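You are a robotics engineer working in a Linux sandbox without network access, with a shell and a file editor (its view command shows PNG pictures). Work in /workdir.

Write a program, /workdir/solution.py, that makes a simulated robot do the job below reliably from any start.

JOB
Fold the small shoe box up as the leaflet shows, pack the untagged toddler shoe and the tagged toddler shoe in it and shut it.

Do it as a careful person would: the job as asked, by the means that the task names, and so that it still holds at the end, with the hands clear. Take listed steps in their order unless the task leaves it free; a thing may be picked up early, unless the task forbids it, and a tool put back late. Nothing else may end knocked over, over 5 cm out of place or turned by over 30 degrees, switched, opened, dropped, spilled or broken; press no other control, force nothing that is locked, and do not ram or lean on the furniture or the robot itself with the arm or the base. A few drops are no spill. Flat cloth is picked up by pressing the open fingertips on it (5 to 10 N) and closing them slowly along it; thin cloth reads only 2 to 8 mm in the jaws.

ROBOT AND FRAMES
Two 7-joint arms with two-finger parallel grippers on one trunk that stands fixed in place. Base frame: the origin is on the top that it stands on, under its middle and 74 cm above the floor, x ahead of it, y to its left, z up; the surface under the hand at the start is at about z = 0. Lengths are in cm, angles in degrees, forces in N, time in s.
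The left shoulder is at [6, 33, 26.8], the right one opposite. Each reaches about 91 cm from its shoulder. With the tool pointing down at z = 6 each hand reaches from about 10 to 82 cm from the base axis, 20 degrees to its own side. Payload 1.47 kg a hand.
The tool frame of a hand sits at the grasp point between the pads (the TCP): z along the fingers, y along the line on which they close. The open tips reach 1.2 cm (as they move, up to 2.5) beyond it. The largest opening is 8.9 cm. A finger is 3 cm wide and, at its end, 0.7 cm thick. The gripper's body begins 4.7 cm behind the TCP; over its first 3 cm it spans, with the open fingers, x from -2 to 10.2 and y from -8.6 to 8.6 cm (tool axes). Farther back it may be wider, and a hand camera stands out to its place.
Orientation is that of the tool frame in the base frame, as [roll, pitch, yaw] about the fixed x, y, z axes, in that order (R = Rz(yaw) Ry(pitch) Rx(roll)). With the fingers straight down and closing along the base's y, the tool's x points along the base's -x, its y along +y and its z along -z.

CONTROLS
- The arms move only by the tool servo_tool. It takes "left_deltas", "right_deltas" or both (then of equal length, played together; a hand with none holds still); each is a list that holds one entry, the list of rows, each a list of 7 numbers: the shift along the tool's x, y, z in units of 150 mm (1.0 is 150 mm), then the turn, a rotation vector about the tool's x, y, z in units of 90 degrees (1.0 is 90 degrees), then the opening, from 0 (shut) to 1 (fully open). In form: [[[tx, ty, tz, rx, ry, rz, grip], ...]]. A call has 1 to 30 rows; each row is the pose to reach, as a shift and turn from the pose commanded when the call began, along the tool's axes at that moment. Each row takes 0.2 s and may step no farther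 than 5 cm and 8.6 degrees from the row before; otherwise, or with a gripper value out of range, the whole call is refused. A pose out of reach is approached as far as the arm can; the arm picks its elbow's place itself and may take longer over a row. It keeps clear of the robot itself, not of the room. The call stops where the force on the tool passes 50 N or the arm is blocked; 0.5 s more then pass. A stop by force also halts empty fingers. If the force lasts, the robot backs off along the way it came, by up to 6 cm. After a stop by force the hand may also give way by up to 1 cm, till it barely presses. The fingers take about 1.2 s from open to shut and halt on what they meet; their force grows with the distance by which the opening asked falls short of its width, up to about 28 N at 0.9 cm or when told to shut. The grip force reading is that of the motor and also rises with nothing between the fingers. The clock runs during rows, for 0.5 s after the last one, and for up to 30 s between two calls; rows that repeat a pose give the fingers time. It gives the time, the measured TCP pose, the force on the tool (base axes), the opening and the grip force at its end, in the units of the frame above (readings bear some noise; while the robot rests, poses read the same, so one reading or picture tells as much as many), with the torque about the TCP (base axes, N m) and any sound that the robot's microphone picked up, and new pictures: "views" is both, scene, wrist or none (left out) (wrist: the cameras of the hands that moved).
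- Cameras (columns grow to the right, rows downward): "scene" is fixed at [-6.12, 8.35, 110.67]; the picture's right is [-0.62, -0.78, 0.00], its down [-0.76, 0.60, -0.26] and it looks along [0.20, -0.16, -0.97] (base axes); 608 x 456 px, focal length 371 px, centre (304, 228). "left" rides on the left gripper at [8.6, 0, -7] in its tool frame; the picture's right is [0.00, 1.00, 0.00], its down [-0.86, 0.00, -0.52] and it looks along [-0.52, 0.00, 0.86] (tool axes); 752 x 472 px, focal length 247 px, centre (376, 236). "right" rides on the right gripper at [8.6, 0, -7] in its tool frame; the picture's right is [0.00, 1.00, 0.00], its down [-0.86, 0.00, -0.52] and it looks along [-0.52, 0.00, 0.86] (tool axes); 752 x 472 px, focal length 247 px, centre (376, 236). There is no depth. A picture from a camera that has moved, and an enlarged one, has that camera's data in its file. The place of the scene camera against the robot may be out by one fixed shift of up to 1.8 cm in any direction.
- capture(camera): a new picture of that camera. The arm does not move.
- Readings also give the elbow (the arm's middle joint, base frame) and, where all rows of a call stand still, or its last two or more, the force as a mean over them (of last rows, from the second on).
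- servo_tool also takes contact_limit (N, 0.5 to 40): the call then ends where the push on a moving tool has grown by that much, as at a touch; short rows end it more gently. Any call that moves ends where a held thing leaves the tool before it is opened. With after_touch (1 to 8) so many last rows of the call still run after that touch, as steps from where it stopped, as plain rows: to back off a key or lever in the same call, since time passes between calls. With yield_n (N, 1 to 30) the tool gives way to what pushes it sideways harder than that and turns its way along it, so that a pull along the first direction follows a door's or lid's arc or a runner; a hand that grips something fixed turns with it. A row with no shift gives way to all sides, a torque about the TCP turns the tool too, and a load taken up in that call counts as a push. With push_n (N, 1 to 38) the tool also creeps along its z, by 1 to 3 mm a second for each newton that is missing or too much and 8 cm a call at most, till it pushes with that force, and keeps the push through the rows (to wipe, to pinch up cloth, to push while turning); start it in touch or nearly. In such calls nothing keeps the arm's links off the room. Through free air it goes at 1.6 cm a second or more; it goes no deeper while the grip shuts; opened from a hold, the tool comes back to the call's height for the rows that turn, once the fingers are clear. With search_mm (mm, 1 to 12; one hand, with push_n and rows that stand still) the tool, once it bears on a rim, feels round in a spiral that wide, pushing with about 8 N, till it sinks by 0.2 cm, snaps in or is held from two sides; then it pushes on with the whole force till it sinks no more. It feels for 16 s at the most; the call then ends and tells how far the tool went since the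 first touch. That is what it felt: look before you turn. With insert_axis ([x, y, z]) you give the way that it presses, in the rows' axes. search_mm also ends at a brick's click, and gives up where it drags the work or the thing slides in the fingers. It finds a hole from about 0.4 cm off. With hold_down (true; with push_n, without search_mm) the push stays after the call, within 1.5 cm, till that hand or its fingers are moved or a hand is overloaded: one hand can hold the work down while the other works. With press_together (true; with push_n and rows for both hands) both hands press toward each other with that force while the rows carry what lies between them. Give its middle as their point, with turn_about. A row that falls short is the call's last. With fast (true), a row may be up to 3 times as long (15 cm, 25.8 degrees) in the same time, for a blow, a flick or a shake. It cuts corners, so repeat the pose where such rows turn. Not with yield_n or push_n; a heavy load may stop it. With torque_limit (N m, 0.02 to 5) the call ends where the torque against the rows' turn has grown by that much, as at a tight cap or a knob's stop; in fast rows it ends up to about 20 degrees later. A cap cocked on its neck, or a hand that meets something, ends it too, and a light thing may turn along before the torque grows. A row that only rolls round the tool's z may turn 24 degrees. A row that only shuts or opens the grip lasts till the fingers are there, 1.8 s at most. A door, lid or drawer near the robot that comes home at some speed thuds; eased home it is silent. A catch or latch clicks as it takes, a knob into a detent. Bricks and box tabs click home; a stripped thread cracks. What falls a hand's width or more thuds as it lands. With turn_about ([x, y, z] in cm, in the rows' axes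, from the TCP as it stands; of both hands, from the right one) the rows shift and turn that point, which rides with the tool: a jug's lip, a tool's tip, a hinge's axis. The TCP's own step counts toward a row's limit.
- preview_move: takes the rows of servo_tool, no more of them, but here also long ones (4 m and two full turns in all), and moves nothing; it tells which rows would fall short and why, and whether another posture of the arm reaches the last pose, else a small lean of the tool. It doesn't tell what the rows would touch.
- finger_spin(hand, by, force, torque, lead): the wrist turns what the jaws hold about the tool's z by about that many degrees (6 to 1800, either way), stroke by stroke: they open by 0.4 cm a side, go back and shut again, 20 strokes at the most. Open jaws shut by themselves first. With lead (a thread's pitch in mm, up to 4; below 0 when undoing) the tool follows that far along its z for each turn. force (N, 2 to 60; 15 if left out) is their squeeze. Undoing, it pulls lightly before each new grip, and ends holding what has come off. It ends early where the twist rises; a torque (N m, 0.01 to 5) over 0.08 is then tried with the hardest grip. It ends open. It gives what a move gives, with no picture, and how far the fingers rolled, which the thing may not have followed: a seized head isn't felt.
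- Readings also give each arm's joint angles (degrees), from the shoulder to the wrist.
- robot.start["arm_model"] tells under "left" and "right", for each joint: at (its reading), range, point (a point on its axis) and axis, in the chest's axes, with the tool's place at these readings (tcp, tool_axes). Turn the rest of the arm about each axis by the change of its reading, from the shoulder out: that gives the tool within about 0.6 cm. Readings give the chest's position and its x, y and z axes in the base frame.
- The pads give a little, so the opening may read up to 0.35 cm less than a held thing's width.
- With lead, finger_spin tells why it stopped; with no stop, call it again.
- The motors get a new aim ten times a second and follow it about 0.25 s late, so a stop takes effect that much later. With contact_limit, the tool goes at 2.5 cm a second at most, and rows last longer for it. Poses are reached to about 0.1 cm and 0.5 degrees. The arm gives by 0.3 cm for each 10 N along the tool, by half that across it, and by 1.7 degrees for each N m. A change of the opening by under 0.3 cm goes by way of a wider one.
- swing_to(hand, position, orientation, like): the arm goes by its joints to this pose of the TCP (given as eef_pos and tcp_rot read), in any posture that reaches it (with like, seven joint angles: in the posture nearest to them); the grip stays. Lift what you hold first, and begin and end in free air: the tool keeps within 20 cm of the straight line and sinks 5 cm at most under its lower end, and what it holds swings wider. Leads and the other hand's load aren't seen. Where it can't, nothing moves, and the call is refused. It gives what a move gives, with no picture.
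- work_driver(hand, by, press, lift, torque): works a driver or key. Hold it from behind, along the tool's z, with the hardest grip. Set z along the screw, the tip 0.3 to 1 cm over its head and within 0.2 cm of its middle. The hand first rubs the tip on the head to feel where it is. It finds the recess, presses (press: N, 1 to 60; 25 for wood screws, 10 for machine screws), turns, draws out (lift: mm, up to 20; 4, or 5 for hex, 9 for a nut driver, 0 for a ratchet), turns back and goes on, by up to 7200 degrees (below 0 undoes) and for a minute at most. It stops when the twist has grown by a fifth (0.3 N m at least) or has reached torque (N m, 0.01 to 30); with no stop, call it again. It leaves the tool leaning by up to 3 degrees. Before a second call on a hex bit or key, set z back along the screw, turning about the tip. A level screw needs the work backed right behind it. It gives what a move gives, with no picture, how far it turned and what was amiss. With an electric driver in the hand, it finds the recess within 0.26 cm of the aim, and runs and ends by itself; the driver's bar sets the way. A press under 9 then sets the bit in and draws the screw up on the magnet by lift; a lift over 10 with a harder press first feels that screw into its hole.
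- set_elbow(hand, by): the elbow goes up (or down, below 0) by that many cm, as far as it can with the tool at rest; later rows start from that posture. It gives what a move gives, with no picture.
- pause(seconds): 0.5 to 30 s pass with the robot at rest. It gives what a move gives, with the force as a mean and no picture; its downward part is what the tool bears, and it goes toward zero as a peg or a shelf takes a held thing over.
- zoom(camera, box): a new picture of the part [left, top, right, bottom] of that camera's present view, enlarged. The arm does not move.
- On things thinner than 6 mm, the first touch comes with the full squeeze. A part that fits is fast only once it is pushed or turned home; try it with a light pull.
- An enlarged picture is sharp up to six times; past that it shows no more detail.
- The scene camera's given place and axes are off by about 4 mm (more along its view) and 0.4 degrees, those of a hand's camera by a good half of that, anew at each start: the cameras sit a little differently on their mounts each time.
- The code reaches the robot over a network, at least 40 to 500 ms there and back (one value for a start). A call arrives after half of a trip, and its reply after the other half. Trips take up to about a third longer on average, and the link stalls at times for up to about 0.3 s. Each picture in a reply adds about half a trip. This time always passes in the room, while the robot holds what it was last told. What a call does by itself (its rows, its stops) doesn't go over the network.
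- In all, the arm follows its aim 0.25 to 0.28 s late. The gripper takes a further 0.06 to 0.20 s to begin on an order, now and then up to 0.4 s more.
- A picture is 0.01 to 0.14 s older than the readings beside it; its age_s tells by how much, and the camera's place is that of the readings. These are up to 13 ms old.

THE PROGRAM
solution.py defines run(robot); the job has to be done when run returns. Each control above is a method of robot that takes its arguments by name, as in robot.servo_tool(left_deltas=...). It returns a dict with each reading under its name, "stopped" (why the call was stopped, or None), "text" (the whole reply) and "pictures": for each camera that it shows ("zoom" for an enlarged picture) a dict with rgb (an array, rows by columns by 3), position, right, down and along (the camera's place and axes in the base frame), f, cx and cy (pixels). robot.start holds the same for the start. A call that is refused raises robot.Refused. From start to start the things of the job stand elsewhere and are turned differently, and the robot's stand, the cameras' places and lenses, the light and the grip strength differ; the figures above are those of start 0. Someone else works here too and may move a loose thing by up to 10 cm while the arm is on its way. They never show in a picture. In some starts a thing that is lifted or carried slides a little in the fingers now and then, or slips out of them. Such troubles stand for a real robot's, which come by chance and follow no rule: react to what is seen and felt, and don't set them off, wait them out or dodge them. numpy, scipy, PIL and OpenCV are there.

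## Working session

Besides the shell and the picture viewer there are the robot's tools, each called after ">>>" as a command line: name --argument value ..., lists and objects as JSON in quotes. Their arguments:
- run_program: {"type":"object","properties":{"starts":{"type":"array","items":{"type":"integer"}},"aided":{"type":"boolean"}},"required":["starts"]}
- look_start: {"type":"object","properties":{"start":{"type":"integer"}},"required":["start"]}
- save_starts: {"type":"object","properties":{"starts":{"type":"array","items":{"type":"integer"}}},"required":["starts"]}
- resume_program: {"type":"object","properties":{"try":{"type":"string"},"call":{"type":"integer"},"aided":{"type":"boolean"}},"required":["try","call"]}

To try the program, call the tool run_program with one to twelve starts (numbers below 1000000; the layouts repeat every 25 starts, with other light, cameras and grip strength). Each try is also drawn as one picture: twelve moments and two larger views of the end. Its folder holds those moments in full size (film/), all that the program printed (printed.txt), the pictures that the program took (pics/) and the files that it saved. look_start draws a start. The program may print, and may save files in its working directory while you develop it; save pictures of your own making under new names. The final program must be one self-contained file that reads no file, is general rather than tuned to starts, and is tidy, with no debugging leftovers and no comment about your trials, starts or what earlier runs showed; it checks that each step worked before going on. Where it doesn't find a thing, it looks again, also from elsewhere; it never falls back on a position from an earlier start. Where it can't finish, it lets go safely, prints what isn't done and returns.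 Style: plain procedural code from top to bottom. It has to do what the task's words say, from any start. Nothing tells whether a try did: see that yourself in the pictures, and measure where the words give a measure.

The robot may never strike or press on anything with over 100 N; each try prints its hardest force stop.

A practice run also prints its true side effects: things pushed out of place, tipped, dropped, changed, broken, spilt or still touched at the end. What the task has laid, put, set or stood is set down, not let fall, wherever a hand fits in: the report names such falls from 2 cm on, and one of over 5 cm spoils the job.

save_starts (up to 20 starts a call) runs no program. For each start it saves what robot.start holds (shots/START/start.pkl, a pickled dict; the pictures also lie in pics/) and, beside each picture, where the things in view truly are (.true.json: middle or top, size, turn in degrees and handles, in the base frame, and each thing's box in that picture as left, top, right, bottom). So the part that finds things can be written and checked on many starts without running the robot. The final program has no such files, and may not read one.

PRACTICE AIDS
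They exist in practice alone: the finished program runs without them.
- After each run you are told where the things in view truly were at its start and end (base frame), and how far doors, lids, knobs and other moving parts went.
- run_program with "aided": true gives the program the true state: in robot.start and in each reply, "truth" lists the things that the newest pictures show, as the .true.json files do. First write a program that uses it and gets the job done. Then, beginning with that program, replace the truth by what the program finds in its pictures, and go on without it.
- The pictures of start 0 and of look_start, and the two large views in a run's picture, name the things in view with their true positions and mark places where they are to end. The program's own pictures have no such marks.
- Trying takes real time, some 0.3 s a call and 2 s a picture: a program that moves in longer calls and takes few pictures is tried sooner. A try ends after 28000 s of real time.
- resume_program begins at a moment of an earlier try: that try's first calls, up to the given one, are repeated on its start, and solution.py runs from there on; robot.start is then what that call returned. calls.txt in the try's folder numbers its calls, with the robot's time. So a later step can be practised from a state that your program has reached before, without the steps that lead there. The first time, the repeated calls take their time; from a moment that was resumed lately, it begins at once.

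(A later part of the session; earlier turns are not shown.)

```bash
cd /workdir && ls && wc -l src/*.py
```

```text
__pycache__
an1.py
an2.py
an3.py
an4.py
b.sh
dev
ed.py
last.sh
lb.py
lg.py
lt.py
m.png
mont.py
mv.py
off.sh
ortho0.png
pic.py
pics
runs
sh.sh
shots
solution.py
src
src_062
start0
  170 src/1_base.py
  335 src/2_plan.py
  346 src/3_see.py
  384 src/4_steps.py
  425 src/5_main.py
 1660 total
```

```bash
cd /workdir && cat src/4_steps.py
```

```text
# ---------------------------------------------------------------- hand poses in the box frame

def lowest(R):
    """The lowest corner of the shut fingertips."""
    return A(-1.5 * np.sign(round(R[2, 0], 3)), -.7 * np.sign(round(R[2, 1], 3)), TIP)


def press_options(away, *spots):
    """Shut fingertips holding the card down at spots (u, v, lean of the hand away from the work)."""
    d, out = A(*away, 0), []
    for u, v, lean in spots:
        for x in (d, np.cross(Z, d), -np.cross(Z, d)):
            R = frame(-Z * cos(lean) - d * sin(lean), x)
            q = pose((u, v, 0), R, 0, lowest(R))
            out.append((q, [raised(q), q]))
    return out


def edge_options(crease, way, length):
    """The narrow side of the upright fingers against a flap's edge, r from its crease and z high."""
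    out = []
    for roll in (1, -1):
        def at(r, z, R=frame(-Z, roll * A(*way, 0)), on=A(-1.5 * roll, 0, TIP)):
            return pose(A(*crease, z) + A(*way, 0) * r, R, 0, on)
        out.append((at, [at(length + .8, 10), at(length + .8, 0), at(-4.3, .8), at(0, 10)]))
    return out


def ear_pose(s, a, R, z=1.6):
    r = np.interp(a, (40, 90, 110, 150), (4.3, 3, 3, 3.8))
    n = A(s * sin(a), -cos(a), 0)
    return pose(A(7.8 * s, -5.65, z) + r * A(s * cos(a), sin(a), 0) + n * (.1 + abs(n[0]) + 1.5 * abs(n[1])), R)


def ear_options(s):
    out = []
    for R in [frame((-s * sin(12), 0, -cos(12)), x) for x in (Y, -Y)]:
        start = pose((11.8 * s, -12.2, 1.6), R)
        out.append((R, [raised(start), start, ear_pose(s, 90, R), ear_pose(s, 180, R)]))
    return out


def front_holds(s, short=0):
    """Jaws on the half of the front wall away from side s, keeping it so far short of upright."""
    R = rot(X, short) @ frame((s * sin(20), 0, -cos(20)), -s * X)
    q = pose((-3.2 * s, -7.3, 3.1), R, .85)
    return [(pose((-3.2 * s, -5.65 - 2.2 * sin(short), 2.2), R), [raised(q, 6), q])]


def flap_pose(s, R, a, g=0):
    return pose((s * (8 + 6.7 * cos(a)), -1.5, 3 + 6.7 * sin(a) + a / 400), R, g)


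def flap_options(s):
    return [(flap_pose(s, R, 0), [raised(q, 6), q, flap_pose(s, R, 78), raised(flap_pose(s, R, 45), 8)])
            for R in [frame(-Z, -Y), frame(-Z, Y)][:1 + (s > 0)] for q in [raised(flap_pose(s, R, 0, .7), .8)]]


def prop_pose(s, a, R, clear=0):
    """The fingertips on the upper edge of a back ear, with the back wall raised by a."""
    return pose(A(7.75 * s, 5.7, .09) + rot(X, a) @ A(2 * clear * s, 5.7 + clear, 2), R, 0, A(-.5, .7 * s, TIP))


def prop_options(s):
    """The hand leans out far enough for the wing and the tuck flap to pass it."""
    return [(R, [raised(prop_pose(s, 0, R, 1.2), 7), *[prop_pose(s, a, R) for a in (0, 45, 90, 102)]])
            for forward in (0, .12) for R in [frame((-.41 * s, forward, -1), s * X)]]


def jaw_pose(s, u, z, gap, lean=0):
    """Jaws across a side wall and leaning to the front, the low corner of the inner fingertip at u, z."""
    R = frame((-s * sin(lean), sin(26), -cos(26)), -Y)
    return pose((s * u, .5, z), R, gap / OPEN, A(1.5, s * (gap / 2 + .35), tip(gap / OPEN)))


ROLL = ((18.5, 14, 8.8, 10), (18.5, 6, 8.8, 10), (15, 5.2, 8.8, 10), (13, 6.5, 8.8, 10), (10.6, 7.7, 8.8, 13), (8.5, 8, 8.8, 18), (7.2, 7.6, 8.8, 22),
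        (6.6, 7.3, 3.8, 22), (4.5, 6.7, 3.8, 22), (4.5, 5, 3.6, 12), (4.8, 3, 3.2, 4), (5.1, 1.6, 3, 0))


def roll_options(s):
    return [(s, [jaw_pose(s, *ROLL[k]) for k in (0, 1, 6, 11)])]


def first_roll_options(s):
    q, keys = front_handle(4 * s, s)
    return [(q, keys + roll_options(s)[0][1])]


def front_handle(u, s):
    """Jaws over the front wall; they close from beside it, since it may lean out."""
    R = frame(-Z, s * X)
    q = pose((u, -7.3, 3.3), R, 1)
    return pose((u, -5.7, 3.3), R), [raised(q, 6), q]


def wing_handles(s):
    return [(pose((7.25 * s, 18.3 - lean / 25, 1.3), R), [raised(q, 7), q]) for lean in (20, -20) for x in (Y, -Y)
            for R in [frame((0, -sin(lean), -cos(lean)), x)] for q in [pose((7.1 * s, 18.3 - lean / 25, 1.3), R, .35)]]


def side_handles(s, leans=(15, 25)):
    """Jaws over a finished side wall."""
    return [(pose((7.75 * s, -2, 3), R), [raised(q, 6), q]) for lean in leans
            for R in [frame((0, sin(lean), -cos(lean)), -Y)] for q in [pose((7.75 * s, -2, 3), R, .45)]]


def shoe_grips(shoe, leans=(0,), sways=(0,)):
    """Jaws across the heel half of a shoe, in a frame whose first axis runs from its toe to its heel."""
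    g, z = .62 if in_box(shoe) else .8, 1.8 if shoe['roll'] else 3.1
    return [(q, [(*raised(q, 12)[:2], g), (*q[:2], g)]) for sway in sways for lean in leans for x in (X, -X)
            for q in [pose((2.5, 0, z), rot(X, sway) @ frame((-sin(lean), 0, -cos(lean)), x), .38)]]


def packing_pose(q, heel, v, z, roll):
    """The hand that holds a shoe by the grip q over the floor of the box, rolled away from the lid."""
    B = rot(X, roll) @ rot(Z, 90 - 90 * heel)
    return A(0, v, .2 + z + 2 * sin(roll)) + B @ q[0], B @ q[1], 0


def packing_options(q, rear):
    path = (((-8, 16, 8), (-3, 9, 10), (-.5, 2.5, 12), (2.9, .8, 15), (3, 0, 15)) if rear else
            ((-8, 16, 8), (-3, 9, 10), (-2, 5.5, 5), (-2, .8, 2), (-2, 0, 2)))
    return [((heel, path[-1][0], keys), [(*k[:2], .5) for k in keys[::2]])
            for heel in (1, -1) for keys in [[packing_pose(q, heel, *k) for k in path]]]


def lid_point(a, along, down=0):
    """A point fixed to the lid, which stands at a from the table behind the box."""
    return A(0, 6.2, 6.5) + rot(X, a) @ A(0, along, down)


def comb_pose(point, lean, x, edge):
    """Half open jaws leaning back by lean, with the rear (edge 1) or the front edge of their tips at a point."""
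    return pose(point, frame((0, -sin(lean), -cos(lean)), x * Y), .5, A(1.5 * edge * x, 0, tip(.5)))


def lid_pose(x, a, lean=15, r=5.5, clear=0):
    return comb_pose(lid_point(a, r, -.1 - clear), lean, x, -1)


def lid_options():
    return [(x, [raised(q, 9), q, lid_pose(x, 110), lid_pose(x, 156)]) for x in (1, -1) for q in [comb_pose(A(0, 13.5, 11), 15, x, -1)]]


def guide_pose(x, v, z):
    return comb_pose(A(0, v, z), -25, x, 1)


def guide_options():
    return [(x, [guide_pose(x, *k) for k in ((-9, 14), (-10, 5.3), (-12, 11), (-11, 16), (-4.4, 8.2))]) for x in (1, -1)]


def wing_pose(s, R, u):
    return pose(lid_point(S['fold']['back'] + S['fold']['lid'], 6.6, 4) + s * u * X, R, 0, A(1.5 * np.sign(R[2, 0]), 0, TIP))


def wing_options(s):
    return [(R, [raised(wing_pose(s, R, 12), 5), wing_pose(s, R, 11), wing_pose(s, R, 5.5)])
            for x in (X, -X) for R in [frame((-s * sin(35), 0, -cos(35)), x)]]


FLAT_HANDLES = [(q, [raised(q), q]) for spot in ((0, 17), (0, 9), (11, 0), (-11, 0), (0, -8.5), (0, 25)) for x in (X, Y, -X, -Y)
                for q in [pose((*spot, .17), frame(-Z, x))]]
FRONT_HANDLES = [front_handle(u, s) for u in (-4, 0, 4) for s in (1, -1)]
RIM_HANDLES = [(pose((u, -5.7, 5), R), [raised(q, 8), q]) for z in ((0, .18, -1), (0, 0, -1), (.3, 0, -1), (-.3, 0, -1))
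               for u in (-3.5, 3.5) for x in (X, -X) for R in [frame(z, x)] for q in [pose((u, -6.1, 5), R, .26)]]


# ---------------------------------------------------------------- basic moves

def approach(way):
    """Bring a hand over its work, and see from there whether the box is still in its place."""
    h, what, keys, swivel = way
    for _ in range(2):
        transfer(h, world(keys[0]), swivel)
        go(h, world(keys[0]), hold=1, sync=True)
        place, views = S['place'], [snap(h)]
        f = fit(views, place, S['fold'])
        shift = norm((f['place'] - place) * (1, 1, .2))[0]
        if trusted(f) and shift < 1.5:
            S['place'] = place + (f['place'] - place) * (.55 if shift < .4 + 2 * f['doubt'] else 1)
        elif f['wrong'] > max(25, .6 * f['right']) and S[other(h)][0][2] > 9:
            look(views=views + [snap(other(h))])
            if norm((S['place'] - place) * (1, 1, .2)) > 1.5:
                raise Again('the box has been moved')
            if norm(S[h][0] - world(keys[0])[0]) > 3:
                park(other(h), way_balls(way))
                continue
        break
    return h, what


def let_go():
    """Open the jaws a little where they hold card, and draw the hands back from the table."""
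    S['load'] = S['holder'] = None
    for h in HANDS:
        S[h] = *measured(h), S[h][2]
        if S[h][0][2] < 15:
            if width(h) > .12 and S[h][2] < .05:
                go(h, (None, None, (width(h) + 2) / OPEN), hold=2, feel=True)
            go(h, (S[h][0] - 9 * S[h][1][:, 2],), v=1.5, hold=1, sync=True, feel=True)


def pinch(way):
    h, q = approach(way)
    go(h, world(way[2][1]), v=2, hold=1)
    go(h, world((q[0] + (way[2][1][0] - q[0]) / 4, q[1], .2)), v=.2, hold=1)
    go(h, world(q), hold=3)
    if not .08 < width(h) < 1.3:
        raise Again('the jaws missed the card')
    return h, q


def press(way):
    if way[2][0][2]:
        h, q = pinch(way)
    else:
        h, q = approach(way)
        go(h, world(raised(q, .8)), hold=1, sync=True)
        go(h, world(q), v=.25, hold=2)
    S['holder'] = h, 12 if way[2][0][2] else 20
    bear_down()


def unpress(h):
    S['holder'] = None
    if width(h) > .12:
        S[h] = *measured(h), 0
        grip(h, .3)
    lift(h, 3)
    lift(h, 7)


def catch_edge(way, outward, length):
    """Set the finger against a flat flap's edge. Gives the radius at which it bears firmly enough to lift it."""
    h, local = approach(way)

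    def at(r, z):
        return world(local(r, z))
    go(h, at(length + .8, .6), hold=1, sync=True)
    go(h, at(length + .6, .2), v=.2, hold=1, sync=True)
    for r in length - .5 - .35 * np.arange(4):
        for low in (-.06, 0, .04):
            if go(h, at(r + .9, low + .04), at(r + .5, low), at(r, low), at(r, .45), v=.15, hold=3, feel=True):
                break
            go(h, at(r + 1.1, .2), v=.3, hold=1, sync=True)
            bear_down()
        push = force(h) @ rot(Z, S['place'][2]) @ A(*outward, 0)
        if push > 2.5:
            break
        go(h, at(r + .9, .4), at(r + .6, 0), v=.4)
    return h, at, r + (push - 5.5) / (15 if push < 5.5 else 30)


def fold_over(how, outward, length, top, r=4.3):
    """Fold a flat flap right over, so that it springs back to about upright."""
    press(how['aid'])
    h, at, edge = catch_edge(how['work'], outward, length)

    def arc(r, a):
        return at(r * cos(a), r * sin(a))
    bear_down()
    go(h, *[arc(edge + a / 250, a) for a in range(10, 46, 5)], v=.25, hold=2)
    for _ in range(3):
        go(h, at(length + .8, .75 * length), at(length + .8, .3), at(length + .4, .15), v=1.5, hold=1)
        go(h, at(length - .4, .15), at(.92 * length - .45, .17 * length), at(.86 * length - .3, .3 * length), v=.25, hold=1)
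        if norm(force(h)) < 12:
            break
        go(h, arc(.89 * length, 33), arc(.88 * length, 50), v=.25, hold=2)
    go(h, at(.73 * length, .44 * length), *[arc(r, a) for a in np.linspace(50, top, 12)], v=.8, hold=16)
    go(h, arc(r, top - 20), arc(r + .3, 110), arc(r + 1.5, top - 90), at(2 + (top < 150) * 3, 9), v=1.5, hold=1, sync=True)
    unpress(other(h))


def sweep_ear(how, s, top=172):
    pinch(how['aid'])
    h, R = approach(how['work'])
    go(h, world(how['work'][2][1]), v=2, hold=1, sync=True)
    go(h, *[world(ear_pose(s, a, R)) for a in range(-20, 91, 10)], v=.8, hold=1)
    go(h, *[world(ear_pose(s, a, R)) for a in np.linspace(100, top, 8)], v=.8, hold=6)
    go(h, *[world(ear_pose(s, a, R)) for a in (150, 130, 110, 90, 70)], world(raised(ear_pose(s, 70, R))), v=1.5, hold=1, sync=True)
    unpress(other(h))


def raise_flap(how, s):
    """Take a side flap by its upright inner wall and swing the outer wall up; it springs back to half open."""
    pinch(how['aid'])
    h, q = pinch(how['work'])
    go(h, *[world(flap_pose(s, q[1], a)) for a in range(0, 79, 6)], v=.5, hold=8)
    go(h, *[world(flap_pose(s, q[1], a)) for a in (65, 55, 45)], v=.8, hold=1)
    grip(h, .6)
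    lift(h, 8)
    unpress(other(h))


def check_prop(h, least=4):
    if force(h)[2] < least:
        raise Again('the finger slid off the back ear')


def raise_back(how, s):
    """Stand the back wall up by its ear on side s, and hold the box down there."""
    b, q = pinch(how['work'])
    h, R = approach(how['aid'])
    angles = np.linspace(max(S['fold'].get('back', 0) - 5, 0), 90, 10)
    start, beside = prop_pose(s, angles[0], R), prop_pose(s, angles[0], R, 1.2)
    go(h, world(raised(beside, 7)), world(beside), v=1.5, hold=1)
    go(h, world((start[0] + 1.1 * rot(X, angles[0]) @ Y, R, 0)), world(start), v=.4, hold=1)
    S['fold']['back'] = 37          # where it springs back to, unless a side wall comes to hold it
    go(h, *[world(prop_pose(s, a, R)) for a in angles[1:]], v=.4, hold=2)
    seat, ahead = world(prop_pose(s, 90, R))[0], rot(Z, S['place'][2]) @ -Y
    for _ in range(8):              # 1 cm out along the ear there is leverage enough; farther out it swings away
        short, missing = 1 - (measured(h)[0] - seat) @ ahead, 15 - force(h)[2]
        if short > .15 or missing > 3:
            go(h, (S[h][0] + np.clip(short, -.15, .6) * ahead - max(missing, 0) / 28 * Z,), v=.25, hold=2)
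            check_prop(h, 1.5)
    S['holder'] = h, 15
    grip(b, .35)
    lift(b, 7)


def roll_wall(how, s):
    """Roll the inner wall over the ears, close the jaws on it and press the tabs home with the palm."""
    if s > 0:
        raise_back(how, -s)
    else:
        press(how['aid'])
    h, loose = how['work'][0], S['fold']['back']
    S['fold']['back'] = 89
    try:
        approach((h, s, roll_options(s)[0][1], how['work'][3]))
    finally:
        S['fold']['back'] = loose

    def at(*k):
        return world(jaw_pose(s, *k))
    go(h, at(*ROLL[1]), v=2, hold=1)
    for keys, v, hold in ((ROLL[2:7], .6, 1), (ROLL[7:9], .4, 2), (ROLL[9:], .5, 1)):
        if s > 0:
            check_prop(other(h))
        go(h, *[at(*k) for k in keys], v=v, hold=hold)
    go(h, at(7.25, 1.3, .5), v=.2, hold=4)
    for z in np.arange(.5, -1, -.3):
        go(h, at(7.25, z, .5), v=.15, hold=2)
        if force(h)[2] > (20 if S['clicks'] > 1 else 30):
            break
    go(h, at(7.25, 1.1, .5), at(6.4, 1.5, 2.2), v=.3, hold=2)
    go(h, (S[h][0] - 8 * S[h][1][:, 2],), v=2, hold=1)
    unpress(other(h))


def push_wing(how, s):
    h, R = approach(how['work'])
    go(h, world(wing_pose(s, R, 11)), v=2, hold=1)
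    go(h, world(wing_pose(s, R, 5.3)), v=.6, hold=3)
    go(h, world(wing_pose(s, R, 11)), world(how['work'][2][0]), v=1.5, hold=1)


def shut_lid(how):
    """One hand drives the lid. The other first keeps the box from sliding, then guides the tuck flap in."""
    g, y = approach(how['aid'])
    go(g, world(guide_pose(y, -8, 5.3)), v=2)
    go(g, world(guide_pose(y, -6.1, 5.3)), v=.4, hold=1)
    h, x = approach(how['work'])
    go(h, world(how['work'][2][1]), v=2, hold=1)
    go(h, *[world(lid_pose(x, a)) for a in range(70, 101, 10)], v=.6, hold=5)
    go(h, *[world(lid_pose(x, a)) for a in range(110, 131, 10)], v=.4, hold=5)
    go(g, *[world(guide_pose(y, *k)) for k in ((-10, 5.3), (-12, 11), (-11, 15.5))], v=1.5)
    go(h, world(lid_pose(x, 143)), v=.3, hold=5)
    go(g, world(guide_pose(y, -6.8, 14.5)), v=1.5)
    go(g, *[world(guide_pose(y, *k)) for k in ((-6.4, 11.3), (-5.3, 9.9), (-4.2, 9.2))], v=.4, hold=5)
    go(h, world(lid_pose(x, 148)), v=.2, hold=2)
    go(g, world(guide_pose(y, -4.4, 8.4)), v=.3, hold=2)
    go(h, world(lid_pose(x, 157)), v=.2, hold=2)
    go(g, world(guide_pose(y, -7, 8.6)), v=.5)
    go(g, world(guide_pose(y, -12, 11)), world(guide_pose(y, -11.5, 14)), v=2, hold=1)
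    for a in (165, 172, 177, 180, 183, 186):
        go(h, world(lid_pose(x, a, 0, 7)), v=.3, w=4, hold=3)
        if force(h)[2] > 7:
            break
    go(h, (S[h][0] + 3 * Z,), v=.4)
    lift(h, 7)
```

```bash
cd /workdir && cat src/5_main.py
```

```text
# ---------------------------------------------------------------- making room

NEAREST = 12                # the box is not taken nearer to the table's edge than this x


def legs(start, ends, n=12):
    """Straight ways from one place to others."""
    d = np.c_[ends[:, :2] - start[:2], wrap(ends[:, 2] - start[2])]
    return start + d[:, None] * np.linspace(0, 1, n)[:, None]


def towing(q, path, flat):
    """The poses of the hand along ways of the thing that it moves. A flat blank lags behind the finger's turn."""
    P, R = placed(path.reshape(-1, 3), q[0][None], q[1][None])
    R = rot(Z, (path - path[..., :1, :])[..., 2].ravel() * .5 * flat) @ R[:, 0]
    return P.reshape(path.shape), R.reshape(*path.shape, 3)


def drag_room(options, pts, start, ends):
    """Margin of moving a thing with these points from start to each of the ends, and the way of the hand for it."""
    path = legs(start, ends)
    room = A(*[card_room(leg, pts) for leg in path])
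    limit = (room - 1.3 - min(room[0, 0] - 2, 0) * np.maximum(1 - np.arange(12) / 4, 0)).min(1, initial=1.5)
    best, how = np.full(len(ends), -99.), np.empty(len(ends), object)
    for q, keys in options:
        for h in HANDS:
            for swivel in (0, -30, 30):
                first = path_room(h, *placed(start[None], A(keys[0][0], q[0]), A(keys[0][1], q[1])), keys[0][2], swivel)[0]
                k = np.flatnonzero(np.minimum(limit, first) > np.maximum(best + .3, -2))
                if not len(k):
                    continue
                P, R = towing(q, path[k], not keys[0][2])
                m = np.minimum(np.minimum(limit[k], first), path_room(h, P, R, keys[0][2], swivel)[0])
                if not keys[0][2]:      # it turns only while it slides
                    m = np.minimum(m, 2 + (1.6 * norm(P[:, -1] - P[:, 0])[:, 0] - np.abs(path[k, -1, 2] - start[2])) / 8)
                up = m > best[k] + .3
                best[k[up]], how[k[up]] = m[up], dict(work=(h, q, keys, swivel))
    return best, how


def drag(way, end):
    """Move the box by a pinched wall or, while it is flat, under a pressing finger."""
    path = legs(S['place'], end[None])[0]
    park(other(way[0]), way_balls(way, path[::3]))
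    if way[2][0][2]:
        h, q = pinch(way)
        go(h, *[world(raised(q, .25), place) for place in path], v=1.5, w=4, hold=1, contact_limit=8)
        grip(h, min(.35, way[2][1][2]))
        S['place'] = end
    else:
        h, q = approach(way)
        go(h, world(raised(q, .3)), v=2, hold=1, sync=True)
        go(h, (None,), hold=5, push_n=7)
        q = raised(q, S[h][0][2] - q[0][2]) if abs(S[h][0][2] - q[0][2]) < 1 else q
        go(h, *zip(*towing(q, path, True)), v=1, w=3, push_n=7)
        S['place'] = path[0] + (path[-1] - path[0]) * .7
    lift(h, 9)
    look()


def free_places(pts, n):
    """Up to n places at which the card has room, some of them near its present one."""
    places = np.r_[S['place'] + RANDOM.normal(0, (5, 5, 25), (600, 3)), RANDOM.uniform((NEAREST, -25, -180), (52, 50, 180), (24000, 3))]
    room = np.concatenate([card_room(part, pts[::2]) for part in np.split(places, 20)])
    return places[(room > 0) & (places[:, 0] > NEAREST)][:n]


def good_places(step):
    """The places with the most room for a step, and their margins."""
    places, m = S['place'][None], judge(step, S['place'][None])[0]
    for k in range(18):
        more = places[np.argsort(-m)[:60], None] + RANDOM.normal(0, (1.5, 1.5, 6), (min(len(m), 60), 4, 3))
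        more = more[more[..., 0] > NEAREST] if k % 3 else free_places(step[0], 1500)
        places, m = np.r_[places, more], np.r_[m, judge(step, more)[0]]
        if k % 3 == 2 and (m > .9).sum() > 25 - 1.5 * k:
            break
    k = np.argsort(-np.minimum(m, 2) + RANDOM.uniform(0, .8, len(m)))[:250]
    k = k[m[k] >= min(0, m.max() - .4)]
    return places[k], np.minimum(m[k], 2)


def effort(start, ends):
    return norm(np.diff(legs(start, ends, 2), axis=1)[:, 0] * (1, 1, .3))[:, 0]


def route(steps, handles):
    """The stops of a way on which the box gets to where the first of the steps can be done, and as many
    after it as may be; and the margin that is to be had on it."""
    goals, m = good_places(steps[0])
    later, going, pts = 0, m, card_points(S['fold'])
    for step in steps[1:]:
        going = np.clip(judge(step, goals)[0], 0, np.maximum(going, 0))
        later = later + going / 4
    free = free_places(pts, 900)
    free = free[np.argsort(-np.minimum(card_room(free, pts), 3) - RANDOM.uniform(0, 1, len(free)))[:300]]
    stops, n = np.r_[goals, free, S['place'][None]], len(goals)
    room, paths, novel, k = np.r_[np.full(len(stops) - 1, -99.), 3], [[]] * len(stops), 30, -1
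    ahead = np.min([effort(goal, stops) for goal in goals[np.argsort(-m)[:20]]], 0)
    for attempt in range(30):
        ends = np.flatnonzero(room[:None if attempt else n] < min(room[k], .5) - .2)
        via = np.minimum(drag_room(handles, pts, stops[k], stops[ends])[0], room[k])
        for j, margin in zip(ends, via):
            if margin > room[j] + .2:
                room[j], paths[j] = margin, paths[k] + [stops[j]]
        worth = np.minimum(m, room[:n] + .5)
        if worth.max() > min(.7, m.max() - .3):
            break
        if attempt:
            novel = np.minimum(novel, effort(stops[k], stops))
            k = np.argmax(15 * np.minimum(room, .5) + novel - ahead / 3 - 99 * (novel < 2))
    k = np.argmax(worth + later * (room[:n] > 0) - effort(S['place'], goals) / (30 if handles is FLAT_HANDLES else 90))
    return worth[k], paths[k]


def box_handles():
    """The grips by which the box can be moved as it is now."""
    fold = S['fold']
    if any(map(in_box, S['shoes'])):
        return RIM_HANDLES
    if fold.get('front', 0) < 55:
        return FLAT_HANDLES
    return FRONT_HANDLES + [way for s in (1, -1) if fold.get(('wing', s), 0) > 78 and fold.get('back', 0) < 10 for way in wing_handles(s)]


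def arrange(steps):
    """The ways of the two hands for the first of the steps, after moving the box if there is no room."""
    set_room()
    handles = box_handles()
    for routes in range(8, -1, -1):
        m, how = judge(steps[0], S['place'][None])
        if m[0] > .4 or not routes:
            break
        margin, stops = route(steps, handles)
        if margin < m[0] + .5 and m[0] > -1.5:
            break
        for stop in stops:
            room, way = drag_room(handles, card_points(S['fold']), S['place'], stop[None])
            if room[0] < -1.5:
                break
            drag(way[0]['work'], stop)
    if m[0] < -1.5:
        raise Again('no room to work on the box')
    for way in filter(None, how[0].values()):
        park(other(way[0]), way_balls(way))
    return how[0]


# ---------------------------------------------------------------- the shoes

def take(way, shoe):
    h, q, keys, swivel = way
    place = shoe['place']
    park(other(h), way_balls(way, place[None]))
    shoe['barred'] = [*shoe.get('barred', ()), q[1][:, 2]]      # unless the arm gets there, the next try leans otherwise
    transfer(h, world(keys[0], place), swivel)
    go(h, world(keys[0], place), hold=1, sync=True)
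    shoe['barred'] = []
    look_at_shoe(shoe, [snap(h)])
    set_room(shoe)
    if norm(S[h][0] - world(keys[0], shoe['place'])[0]) > 2.5 or abs(wrap(shoe['place'][2] - place[2])) > 20:
        raise Again('the shoe has been moved')
    go(h, world(keys[0], shoe['place']), world((*raised(q, 5)[:2], None), shoe['place']), v=2)
    go(h, world(keys[1], shoe['place']), v=1, hold=1, contact_limit=10)
    grip(h, .42, 0)
    grip(h, 0, 3)
    if not 2.2 < width(h) < 5.6:
        raise Again('the jaws missed the shoe')
    S['load'] = h


def set_down(h, *path, gap=2.5):
    """Lower a shoe along a path until it stands, let it go and draw back."""
    if not go(h, *path, v=.6, hold=1, contact_limit=7, feel=True) and width(h) > 1.5:
        short = S[h][0][2] - path[-1][0][2]
        if short > 2.4:
            raise Again('something lies under the shoe')
        if norm(S[h][0] - path[-1][0] - short * Z) > .5:
            go(h, raised(S[h], .5), raised(path[-1], short + .5), raised(path[-1], short + .1), v=.6, hold=1)
    if width(h) < 1.5:
        raise Again('the shoe slipped')
    S['load'] = None
    grip(h, (width(h) + gap) / OPEN, 3)
    go(h, (S[h][0] - 4 * S[h][1][:, 2],), v=1)


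def work_centre(step):
    """Where the box will have to lie for a step, once the shoes are out of the way."""
    shoes, S['shoes'] = S['shoes'], []
    set_room()
    centre = np.median(good_places(step)[0][:, :2], 0)
    S['shoes'] = shoes
    set_room()
    return centre


def better_spot(shoe):
    """A place where a shoe is out of the way and can be taken with the hand upright, and the way of the
    hand that takes it there; None if it had better stay."""
    pts = shoe_points(np.zeros(3), shoe['roll']) + 1.5 * Z
    spots = RANDOM.uniform((5, -70, -180), (58, 75, 180), (4000, 3))
    flat = placed(S['place'][None], card_points(S['fold']))[0, :, :2]
    i = np.int32(spots[:, :2] - CORNER[:2])
    keep = (distances(S['table'])[i[:, 0], i[:, 1]] < -7) & (card_room(spots, pts) > 3) & (norm(spots[:, None, :2] - flat).min((1, 2)) > 9)
    spots = np.r_[shoe['place'][None], spots[keep]]
    handy = np.max([m for h in HANDS for m, _, _ in ways(h, spots, shoe_grips(shoe))], 0)
    worth = 5 * np.minimum(handy, 1) + np.minimum(norm(spots[:, :2] - S['centre'])[:, 0], 36) / 3 * (not S['fold'].get('front'))
    k = np.argsort(-worth + norm(spots[:, :2] - spots[0, :2])[:, 0] / 30)[:300]
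    grips = shoe_grips(shoe, (0, 18, -18, 33, -33, 45, -45), (0, 15, -15, 25, -25, 34, -34, 45, -45))
    grips = [g for g in grips if all(g[0][1][:, 2] @ axis < cos(12) for axis in shoe.get('barred', ()))]
    room, how = drag_room(grips, pts, spots[0], spots[k])
    score = worth[k] + 8 * np.minimum(room - .5, 0) - effort(spots[0], spots[k]) / 50
    best = np.argmax(score)
    if score[best] > worth[0] + .7 and room[best] > -1:
        return spots[k[best]], how[best]['work']


def move_aside(shoe):
    """Carry a shoe, just above the table, to a better spot. True if it needs none."""
    set_room(shoe)
    end, way = better_spot(shoe) or (None, None)
    if way:
        h, q = way[0], (*way[1][:2], 0)
        park(other(h), way_balls(way, legs(shoe['place'], end[None], 4)[0]))
        take(way, shoe)
        go(h, *[world(raised(q, 1.5), place) for place in legs(shoe['place'], end[None])[0]], v=2, w=6)
        set_down(h, world(raised(q, -.1), end))
        shoe['place'] = end
        go(h, world((*way[2][0][:2], None), end), v=2, hold=1, sync=True)
        look_at_shoe(shoe, [snap(h)])
    set_room()
    return not way


def picks(shoe):
    """For each hand the ways in which it can take a shoe upright, the roomiest first."""
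    set_room(shoe)
    found = sorted(((m[0], way) for h in HANDS for m, _, way in ways(h, shoe['place'][None], shoe_grips(shoe))), key=lambda f: -f[0])
    set_room()
    return {h: [way for m, way in found if way[0] == h and m > max(min(.5, found[0][0] - .3), -1.5)] for h in HANDS}


def packing_step(shoe, rear):
    return card_points(S['fold']), {h: packing_options(found[0][1], rear) if found else [] for h, found in picks(shoe).items()}, []


def wrist_roll(way, place):
    return reach(way[0], *world(way[2][0], place), way[3])[1]


def pack(shoe):
    """Set a shoe into the free half of the box. True once it lies there."""
    lanes = [s['lane'] for s in S['shoes'] if 'lane' in s]
    if in_box(shoe):
        _, v, yaw = from_box(shoe)
        if abs(sin(yaw)) < .3 and (abs(v - lanes[0]) > 3.8 if lanes else abs(v) > 1.8):
            shoe['lane'] = v
            return True
    elif not move_aside(shoe):
        return False
    rear = not lanes or lanes[0] < 0
    later = [packing_step(s, False) for s in S['shoes'] if s is not shoe and 'lane' not in s]
    how = arrange([packing_step(shoe, rear), *later, closing_step()])['work']
    h, best = how[0], (-np.inf, None, None)
    for pick in picks(shoe)[h]:
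        for m, _, way in ways(h, S['place'][None], packing_options(pick[1], rear)):
            best = max(best, (min(m[0], 1.5) - abs(wrist_roll(pick, shoe['place']) - wrist_roll(way, S['place'])) / 4, pick, way), key=lambda b: b[0])
    _, pick, way = best
    if not pick:
        raise Again('the shoe is out of reach')
    (heel, lane, path), source = way[1], world((*pick[2][0][:2], 0), shoe['place'])
    park(other(h), np.r_[way_balls(pick, shoe['place'][None]), way_balls(way)])
    take(pick, shoe)
    stand = S[h]
    try:
        lift(h, 12)
        transfer(h, world(path[0]), way[3])
        go(h, world(path[0]), hold=1, sync=True)
        f = fit([snap(h)], S['place'], S['fold'])
        if f['wrong'] > max(25, .6 * f['right']) or norm((f['place'] - S['place']) * (1, 1, .2)) > 1.5:
            raise Again('the box has been moved')
        go(h, world(path[1]), v=1.5)
        set_down(h, *map(world, path[2:]), gap=.7)
    except Again:
        if width(h) > 1.5:
            lift(h, max(18 - S[h][0][2], 0))
            transfer(h, source, pick[3])
            go(h, raised(stand, 3), v=2)
            set_down(h, stand)
        raise
    go(h, world((*path[1][:2], None)), world((*path[0][:2], None)), v=2, hold=1, sync=True)
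    views = [snap(h)]
    look(views=views)
    shoe['place'] = lane_place(lane) + (90 - 90 * heel) * Z
    if inside(views[0], shoe_points(shoe['place']), views[0]['blue']) < 3:
        raise Again('the shoe does not show in the box')
    shoe['lane'] = lane
    return True


# ---------------------------------------------------------------- the job

def folding_stages():
    """The creases in their order: name, the least angle that will do, the angles to be expected afterward,
    the room that the step needs (card, working hand, holding hand), and the move with its arguments."""
    F = {'front': 84}
    stages = [('front', 68, F, (card_points(F, {'front': 150}), edge_options((-3, -5.7), (0, -1), 6.3), press_options((0, 1), (-3, 16, 15))),
               fold_over, ((0, -1), 6.3, 154))]
    for s in (1, -1):
        stages.append((('front ear', s), 70, {('front ear', s): 90}, (card_points(F), ear_options(s), front_holds(s, 5)), sweep_ear, (s,)))
    for s in (1, -1):
        holds = press_options((-s, 0), (-13 * s, 4, 0), (-5 * s, 8.3, 22), (-13 * s, 4, 15))
        stages.append((('back ear', s), 72, {('back ear', s): 92}, (card_points(F), edge_options((7.8 * s, 8.3), (s, 0), 5.4), holds),
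                       fold_over, ((s, 0), 5.4, 160, 3.8)))
    for s in (-1, 1):
        up = {('inner', s): 87}
        stages.append((('inner', s), 62, up, (card_points(F, F | up), edge_options((14.7 * s, -2.3), (s, 0), 6.65), front_holds(s)),
                       fold_over, ((s, 0), 6.65, 160)))
        F = F | up
    G = F | {'tuck': 70, ('wing', 1): 90, ('wing', -1): 90}
    holds = press_options((0, -1), (0, 13.6, 25), (0, 13.6, 32))
    stages.append(('tuck', 50, {'tuck': 73}, (card_points(F, G), edge_options((0, 23.27), (0, 1), 6.1), holds), fold_over, ((0, 1), 6.1, 130)))
    holds = press_options((-1, 0), (-11, 18.5, 0), (-11, 18.5, 15)) + press_options((0, -1), (-11, 18.5, 33))
    for s, holds in ((1, holds), (-1, wing_handles(1))):
        stages.append((('wing', s), 78, {('wing', s): 95}, (card_points(F, G), edge_options((7.25 * s, 17.9), (s, 0), 5.7), holds),
                       fold_over, ((s, 0), 5.7, 164, 3.8)))
    for s in (1, -1):
        half = {('outer', s): 40, ('inner', s): 43}
        shut = {('outer', s): 90, ('top', s): 90, ('inner', s): 90, 'back': 85, 'lid': -2}
        stages.append((('outer', s), 22, half, (card_points(G), flap_options(s), front_holds(s)), raise_flap, (s,)))
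        if s > 0:
            swept = [G | half | {'back': back} for back in (0, 15, 45, 90)]
            step = card_points(*swept), first_roll_options(s), prop_options(-s)
        else:
            step = card_points(G | half), roll_options(s), side_handles(-s)
        stages.append((('outer', s), 78, shut, step, roll_wall, (s,)))
        G = G | shut
    return stages


def make_fold(stages, goal):
    """Make a crease, after mending the front ears and inner walls that have sprung open. True if it holds."""
    for k, (name, least, expected, _, move, arguments) in enumerate(stages[:goal + 1]):
        mend = name[0] in ('front ear', 'inner') and S['fold'].get(('outer', name[1]), 0) < 22
        unlocked = k == goal and move is roll_wall and S['clicks'] < 2
        if unlocked or S['fold'].get(name, 0) < (least if k == goal else (least - 8) * mend):
            how = arrange([stage[3] for stage in stages[k:k + 3]])
            S['expected'] = expected
            move(how, *arguments)
            look(S.pop('expected'))
            if S['fold'][name] < least:
                return False
    if move is roll_wall:
        if S['clicks'] < 2:
            return False
        if S['fold']['back'] < 60:
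            raise Stuck('the side wall has missed the back ear')
        S['clicks'] = 0
        S['locked'] |= {(part, name[1]): 90 for part in ('outer', 'top', 'inner', 'front ear', 'back ear')}
        S['fold'] |= S['locked']
    return True


def closing_step():
    return card_points(S['fold']), lid_options(), guide_options()


def close():
    """Turn the wings in and shut the lid. True if it stays shut."""
    for s in (1, -1):
        if S['fold']['wing', s] < 93:
            push_wing(arrange([(card_points(S['fold']), wing_options(s), []), closing_step()]), s)
            S['fold']['wing', s] = 95
            look()
    how = arrange([closing_step()])
    S['expected'] = {'lid': 92, 'tuck': 90}
    shut_lid(how)
    look(S.pop('expected'))
    if S['fold']['back'] + S['fold']['lid'] > 170 and S['fold']['tuck'] > 75:
        return True
    S['fold'].update({('wing', s): 90 for s in (1, -1)})
    return False


def persist(what, action, *arguments):
    """Repeat an action until it has worked, with a fresh look at everything after each mishap."""
    S['doing'] = what
    for _ in range(6):
        try:
            if S.pop('mishap', None):
                if S['load']:
                    arguments[0]['place'] = A(*measured(S['load'])[0][:2], 0)
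                let_go()
                ears = {k: a for k, a in S['fold'].items() if k[0] == 'front ear' and k not in S['locked']}
                look(ears | S.pop('expected', {}))
                if action in (move_aside, pack):
                    look_at_shoe(*arguments, [])
            if action(*arguments):
                return
        except Again as mishap:
            S['mishap'] = str(mishap)
    raise Stuck(S.get('mishap', 'it did not hold'))


def run(robot):
    S.update(robot=robot, reply=robot.start, model=robot.start['arm_model'], clicks=0, load=None, holder=None, place=np.zeros(3), fold={}, locked={}, shoes=[],
             mounts=np.zeros(12), doing='looking over the table')
    S['mounts known'] = np.diag([25.] * 12)
    for h in HANDS:
        S[h] = *measured(h), min(1., width(h) / OPEN)
    try:
        survey()
        stages = folding_stages()
        S['centre'] = work_centre(stages[1][3])
        for shoe in S['shoes']:
            persist('moving a shoe aside', move_aside, shoe)
        for k, stage in enumerate(stages):
            persist('folding the crease %s' % (stage[0],), make_fold, stages, k)
        for shoe, name in zip(S['shoes'], ('untagged', 'tagged')):
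            persist('packing the %s shoe' % name, pack, shoe)
        persist('shutting the lid', close)
    except (Stuck, Again) as reason:
        let_go()
        print('Not done: the job stopped while %s (%s).' % (S['doing'], reason))
```

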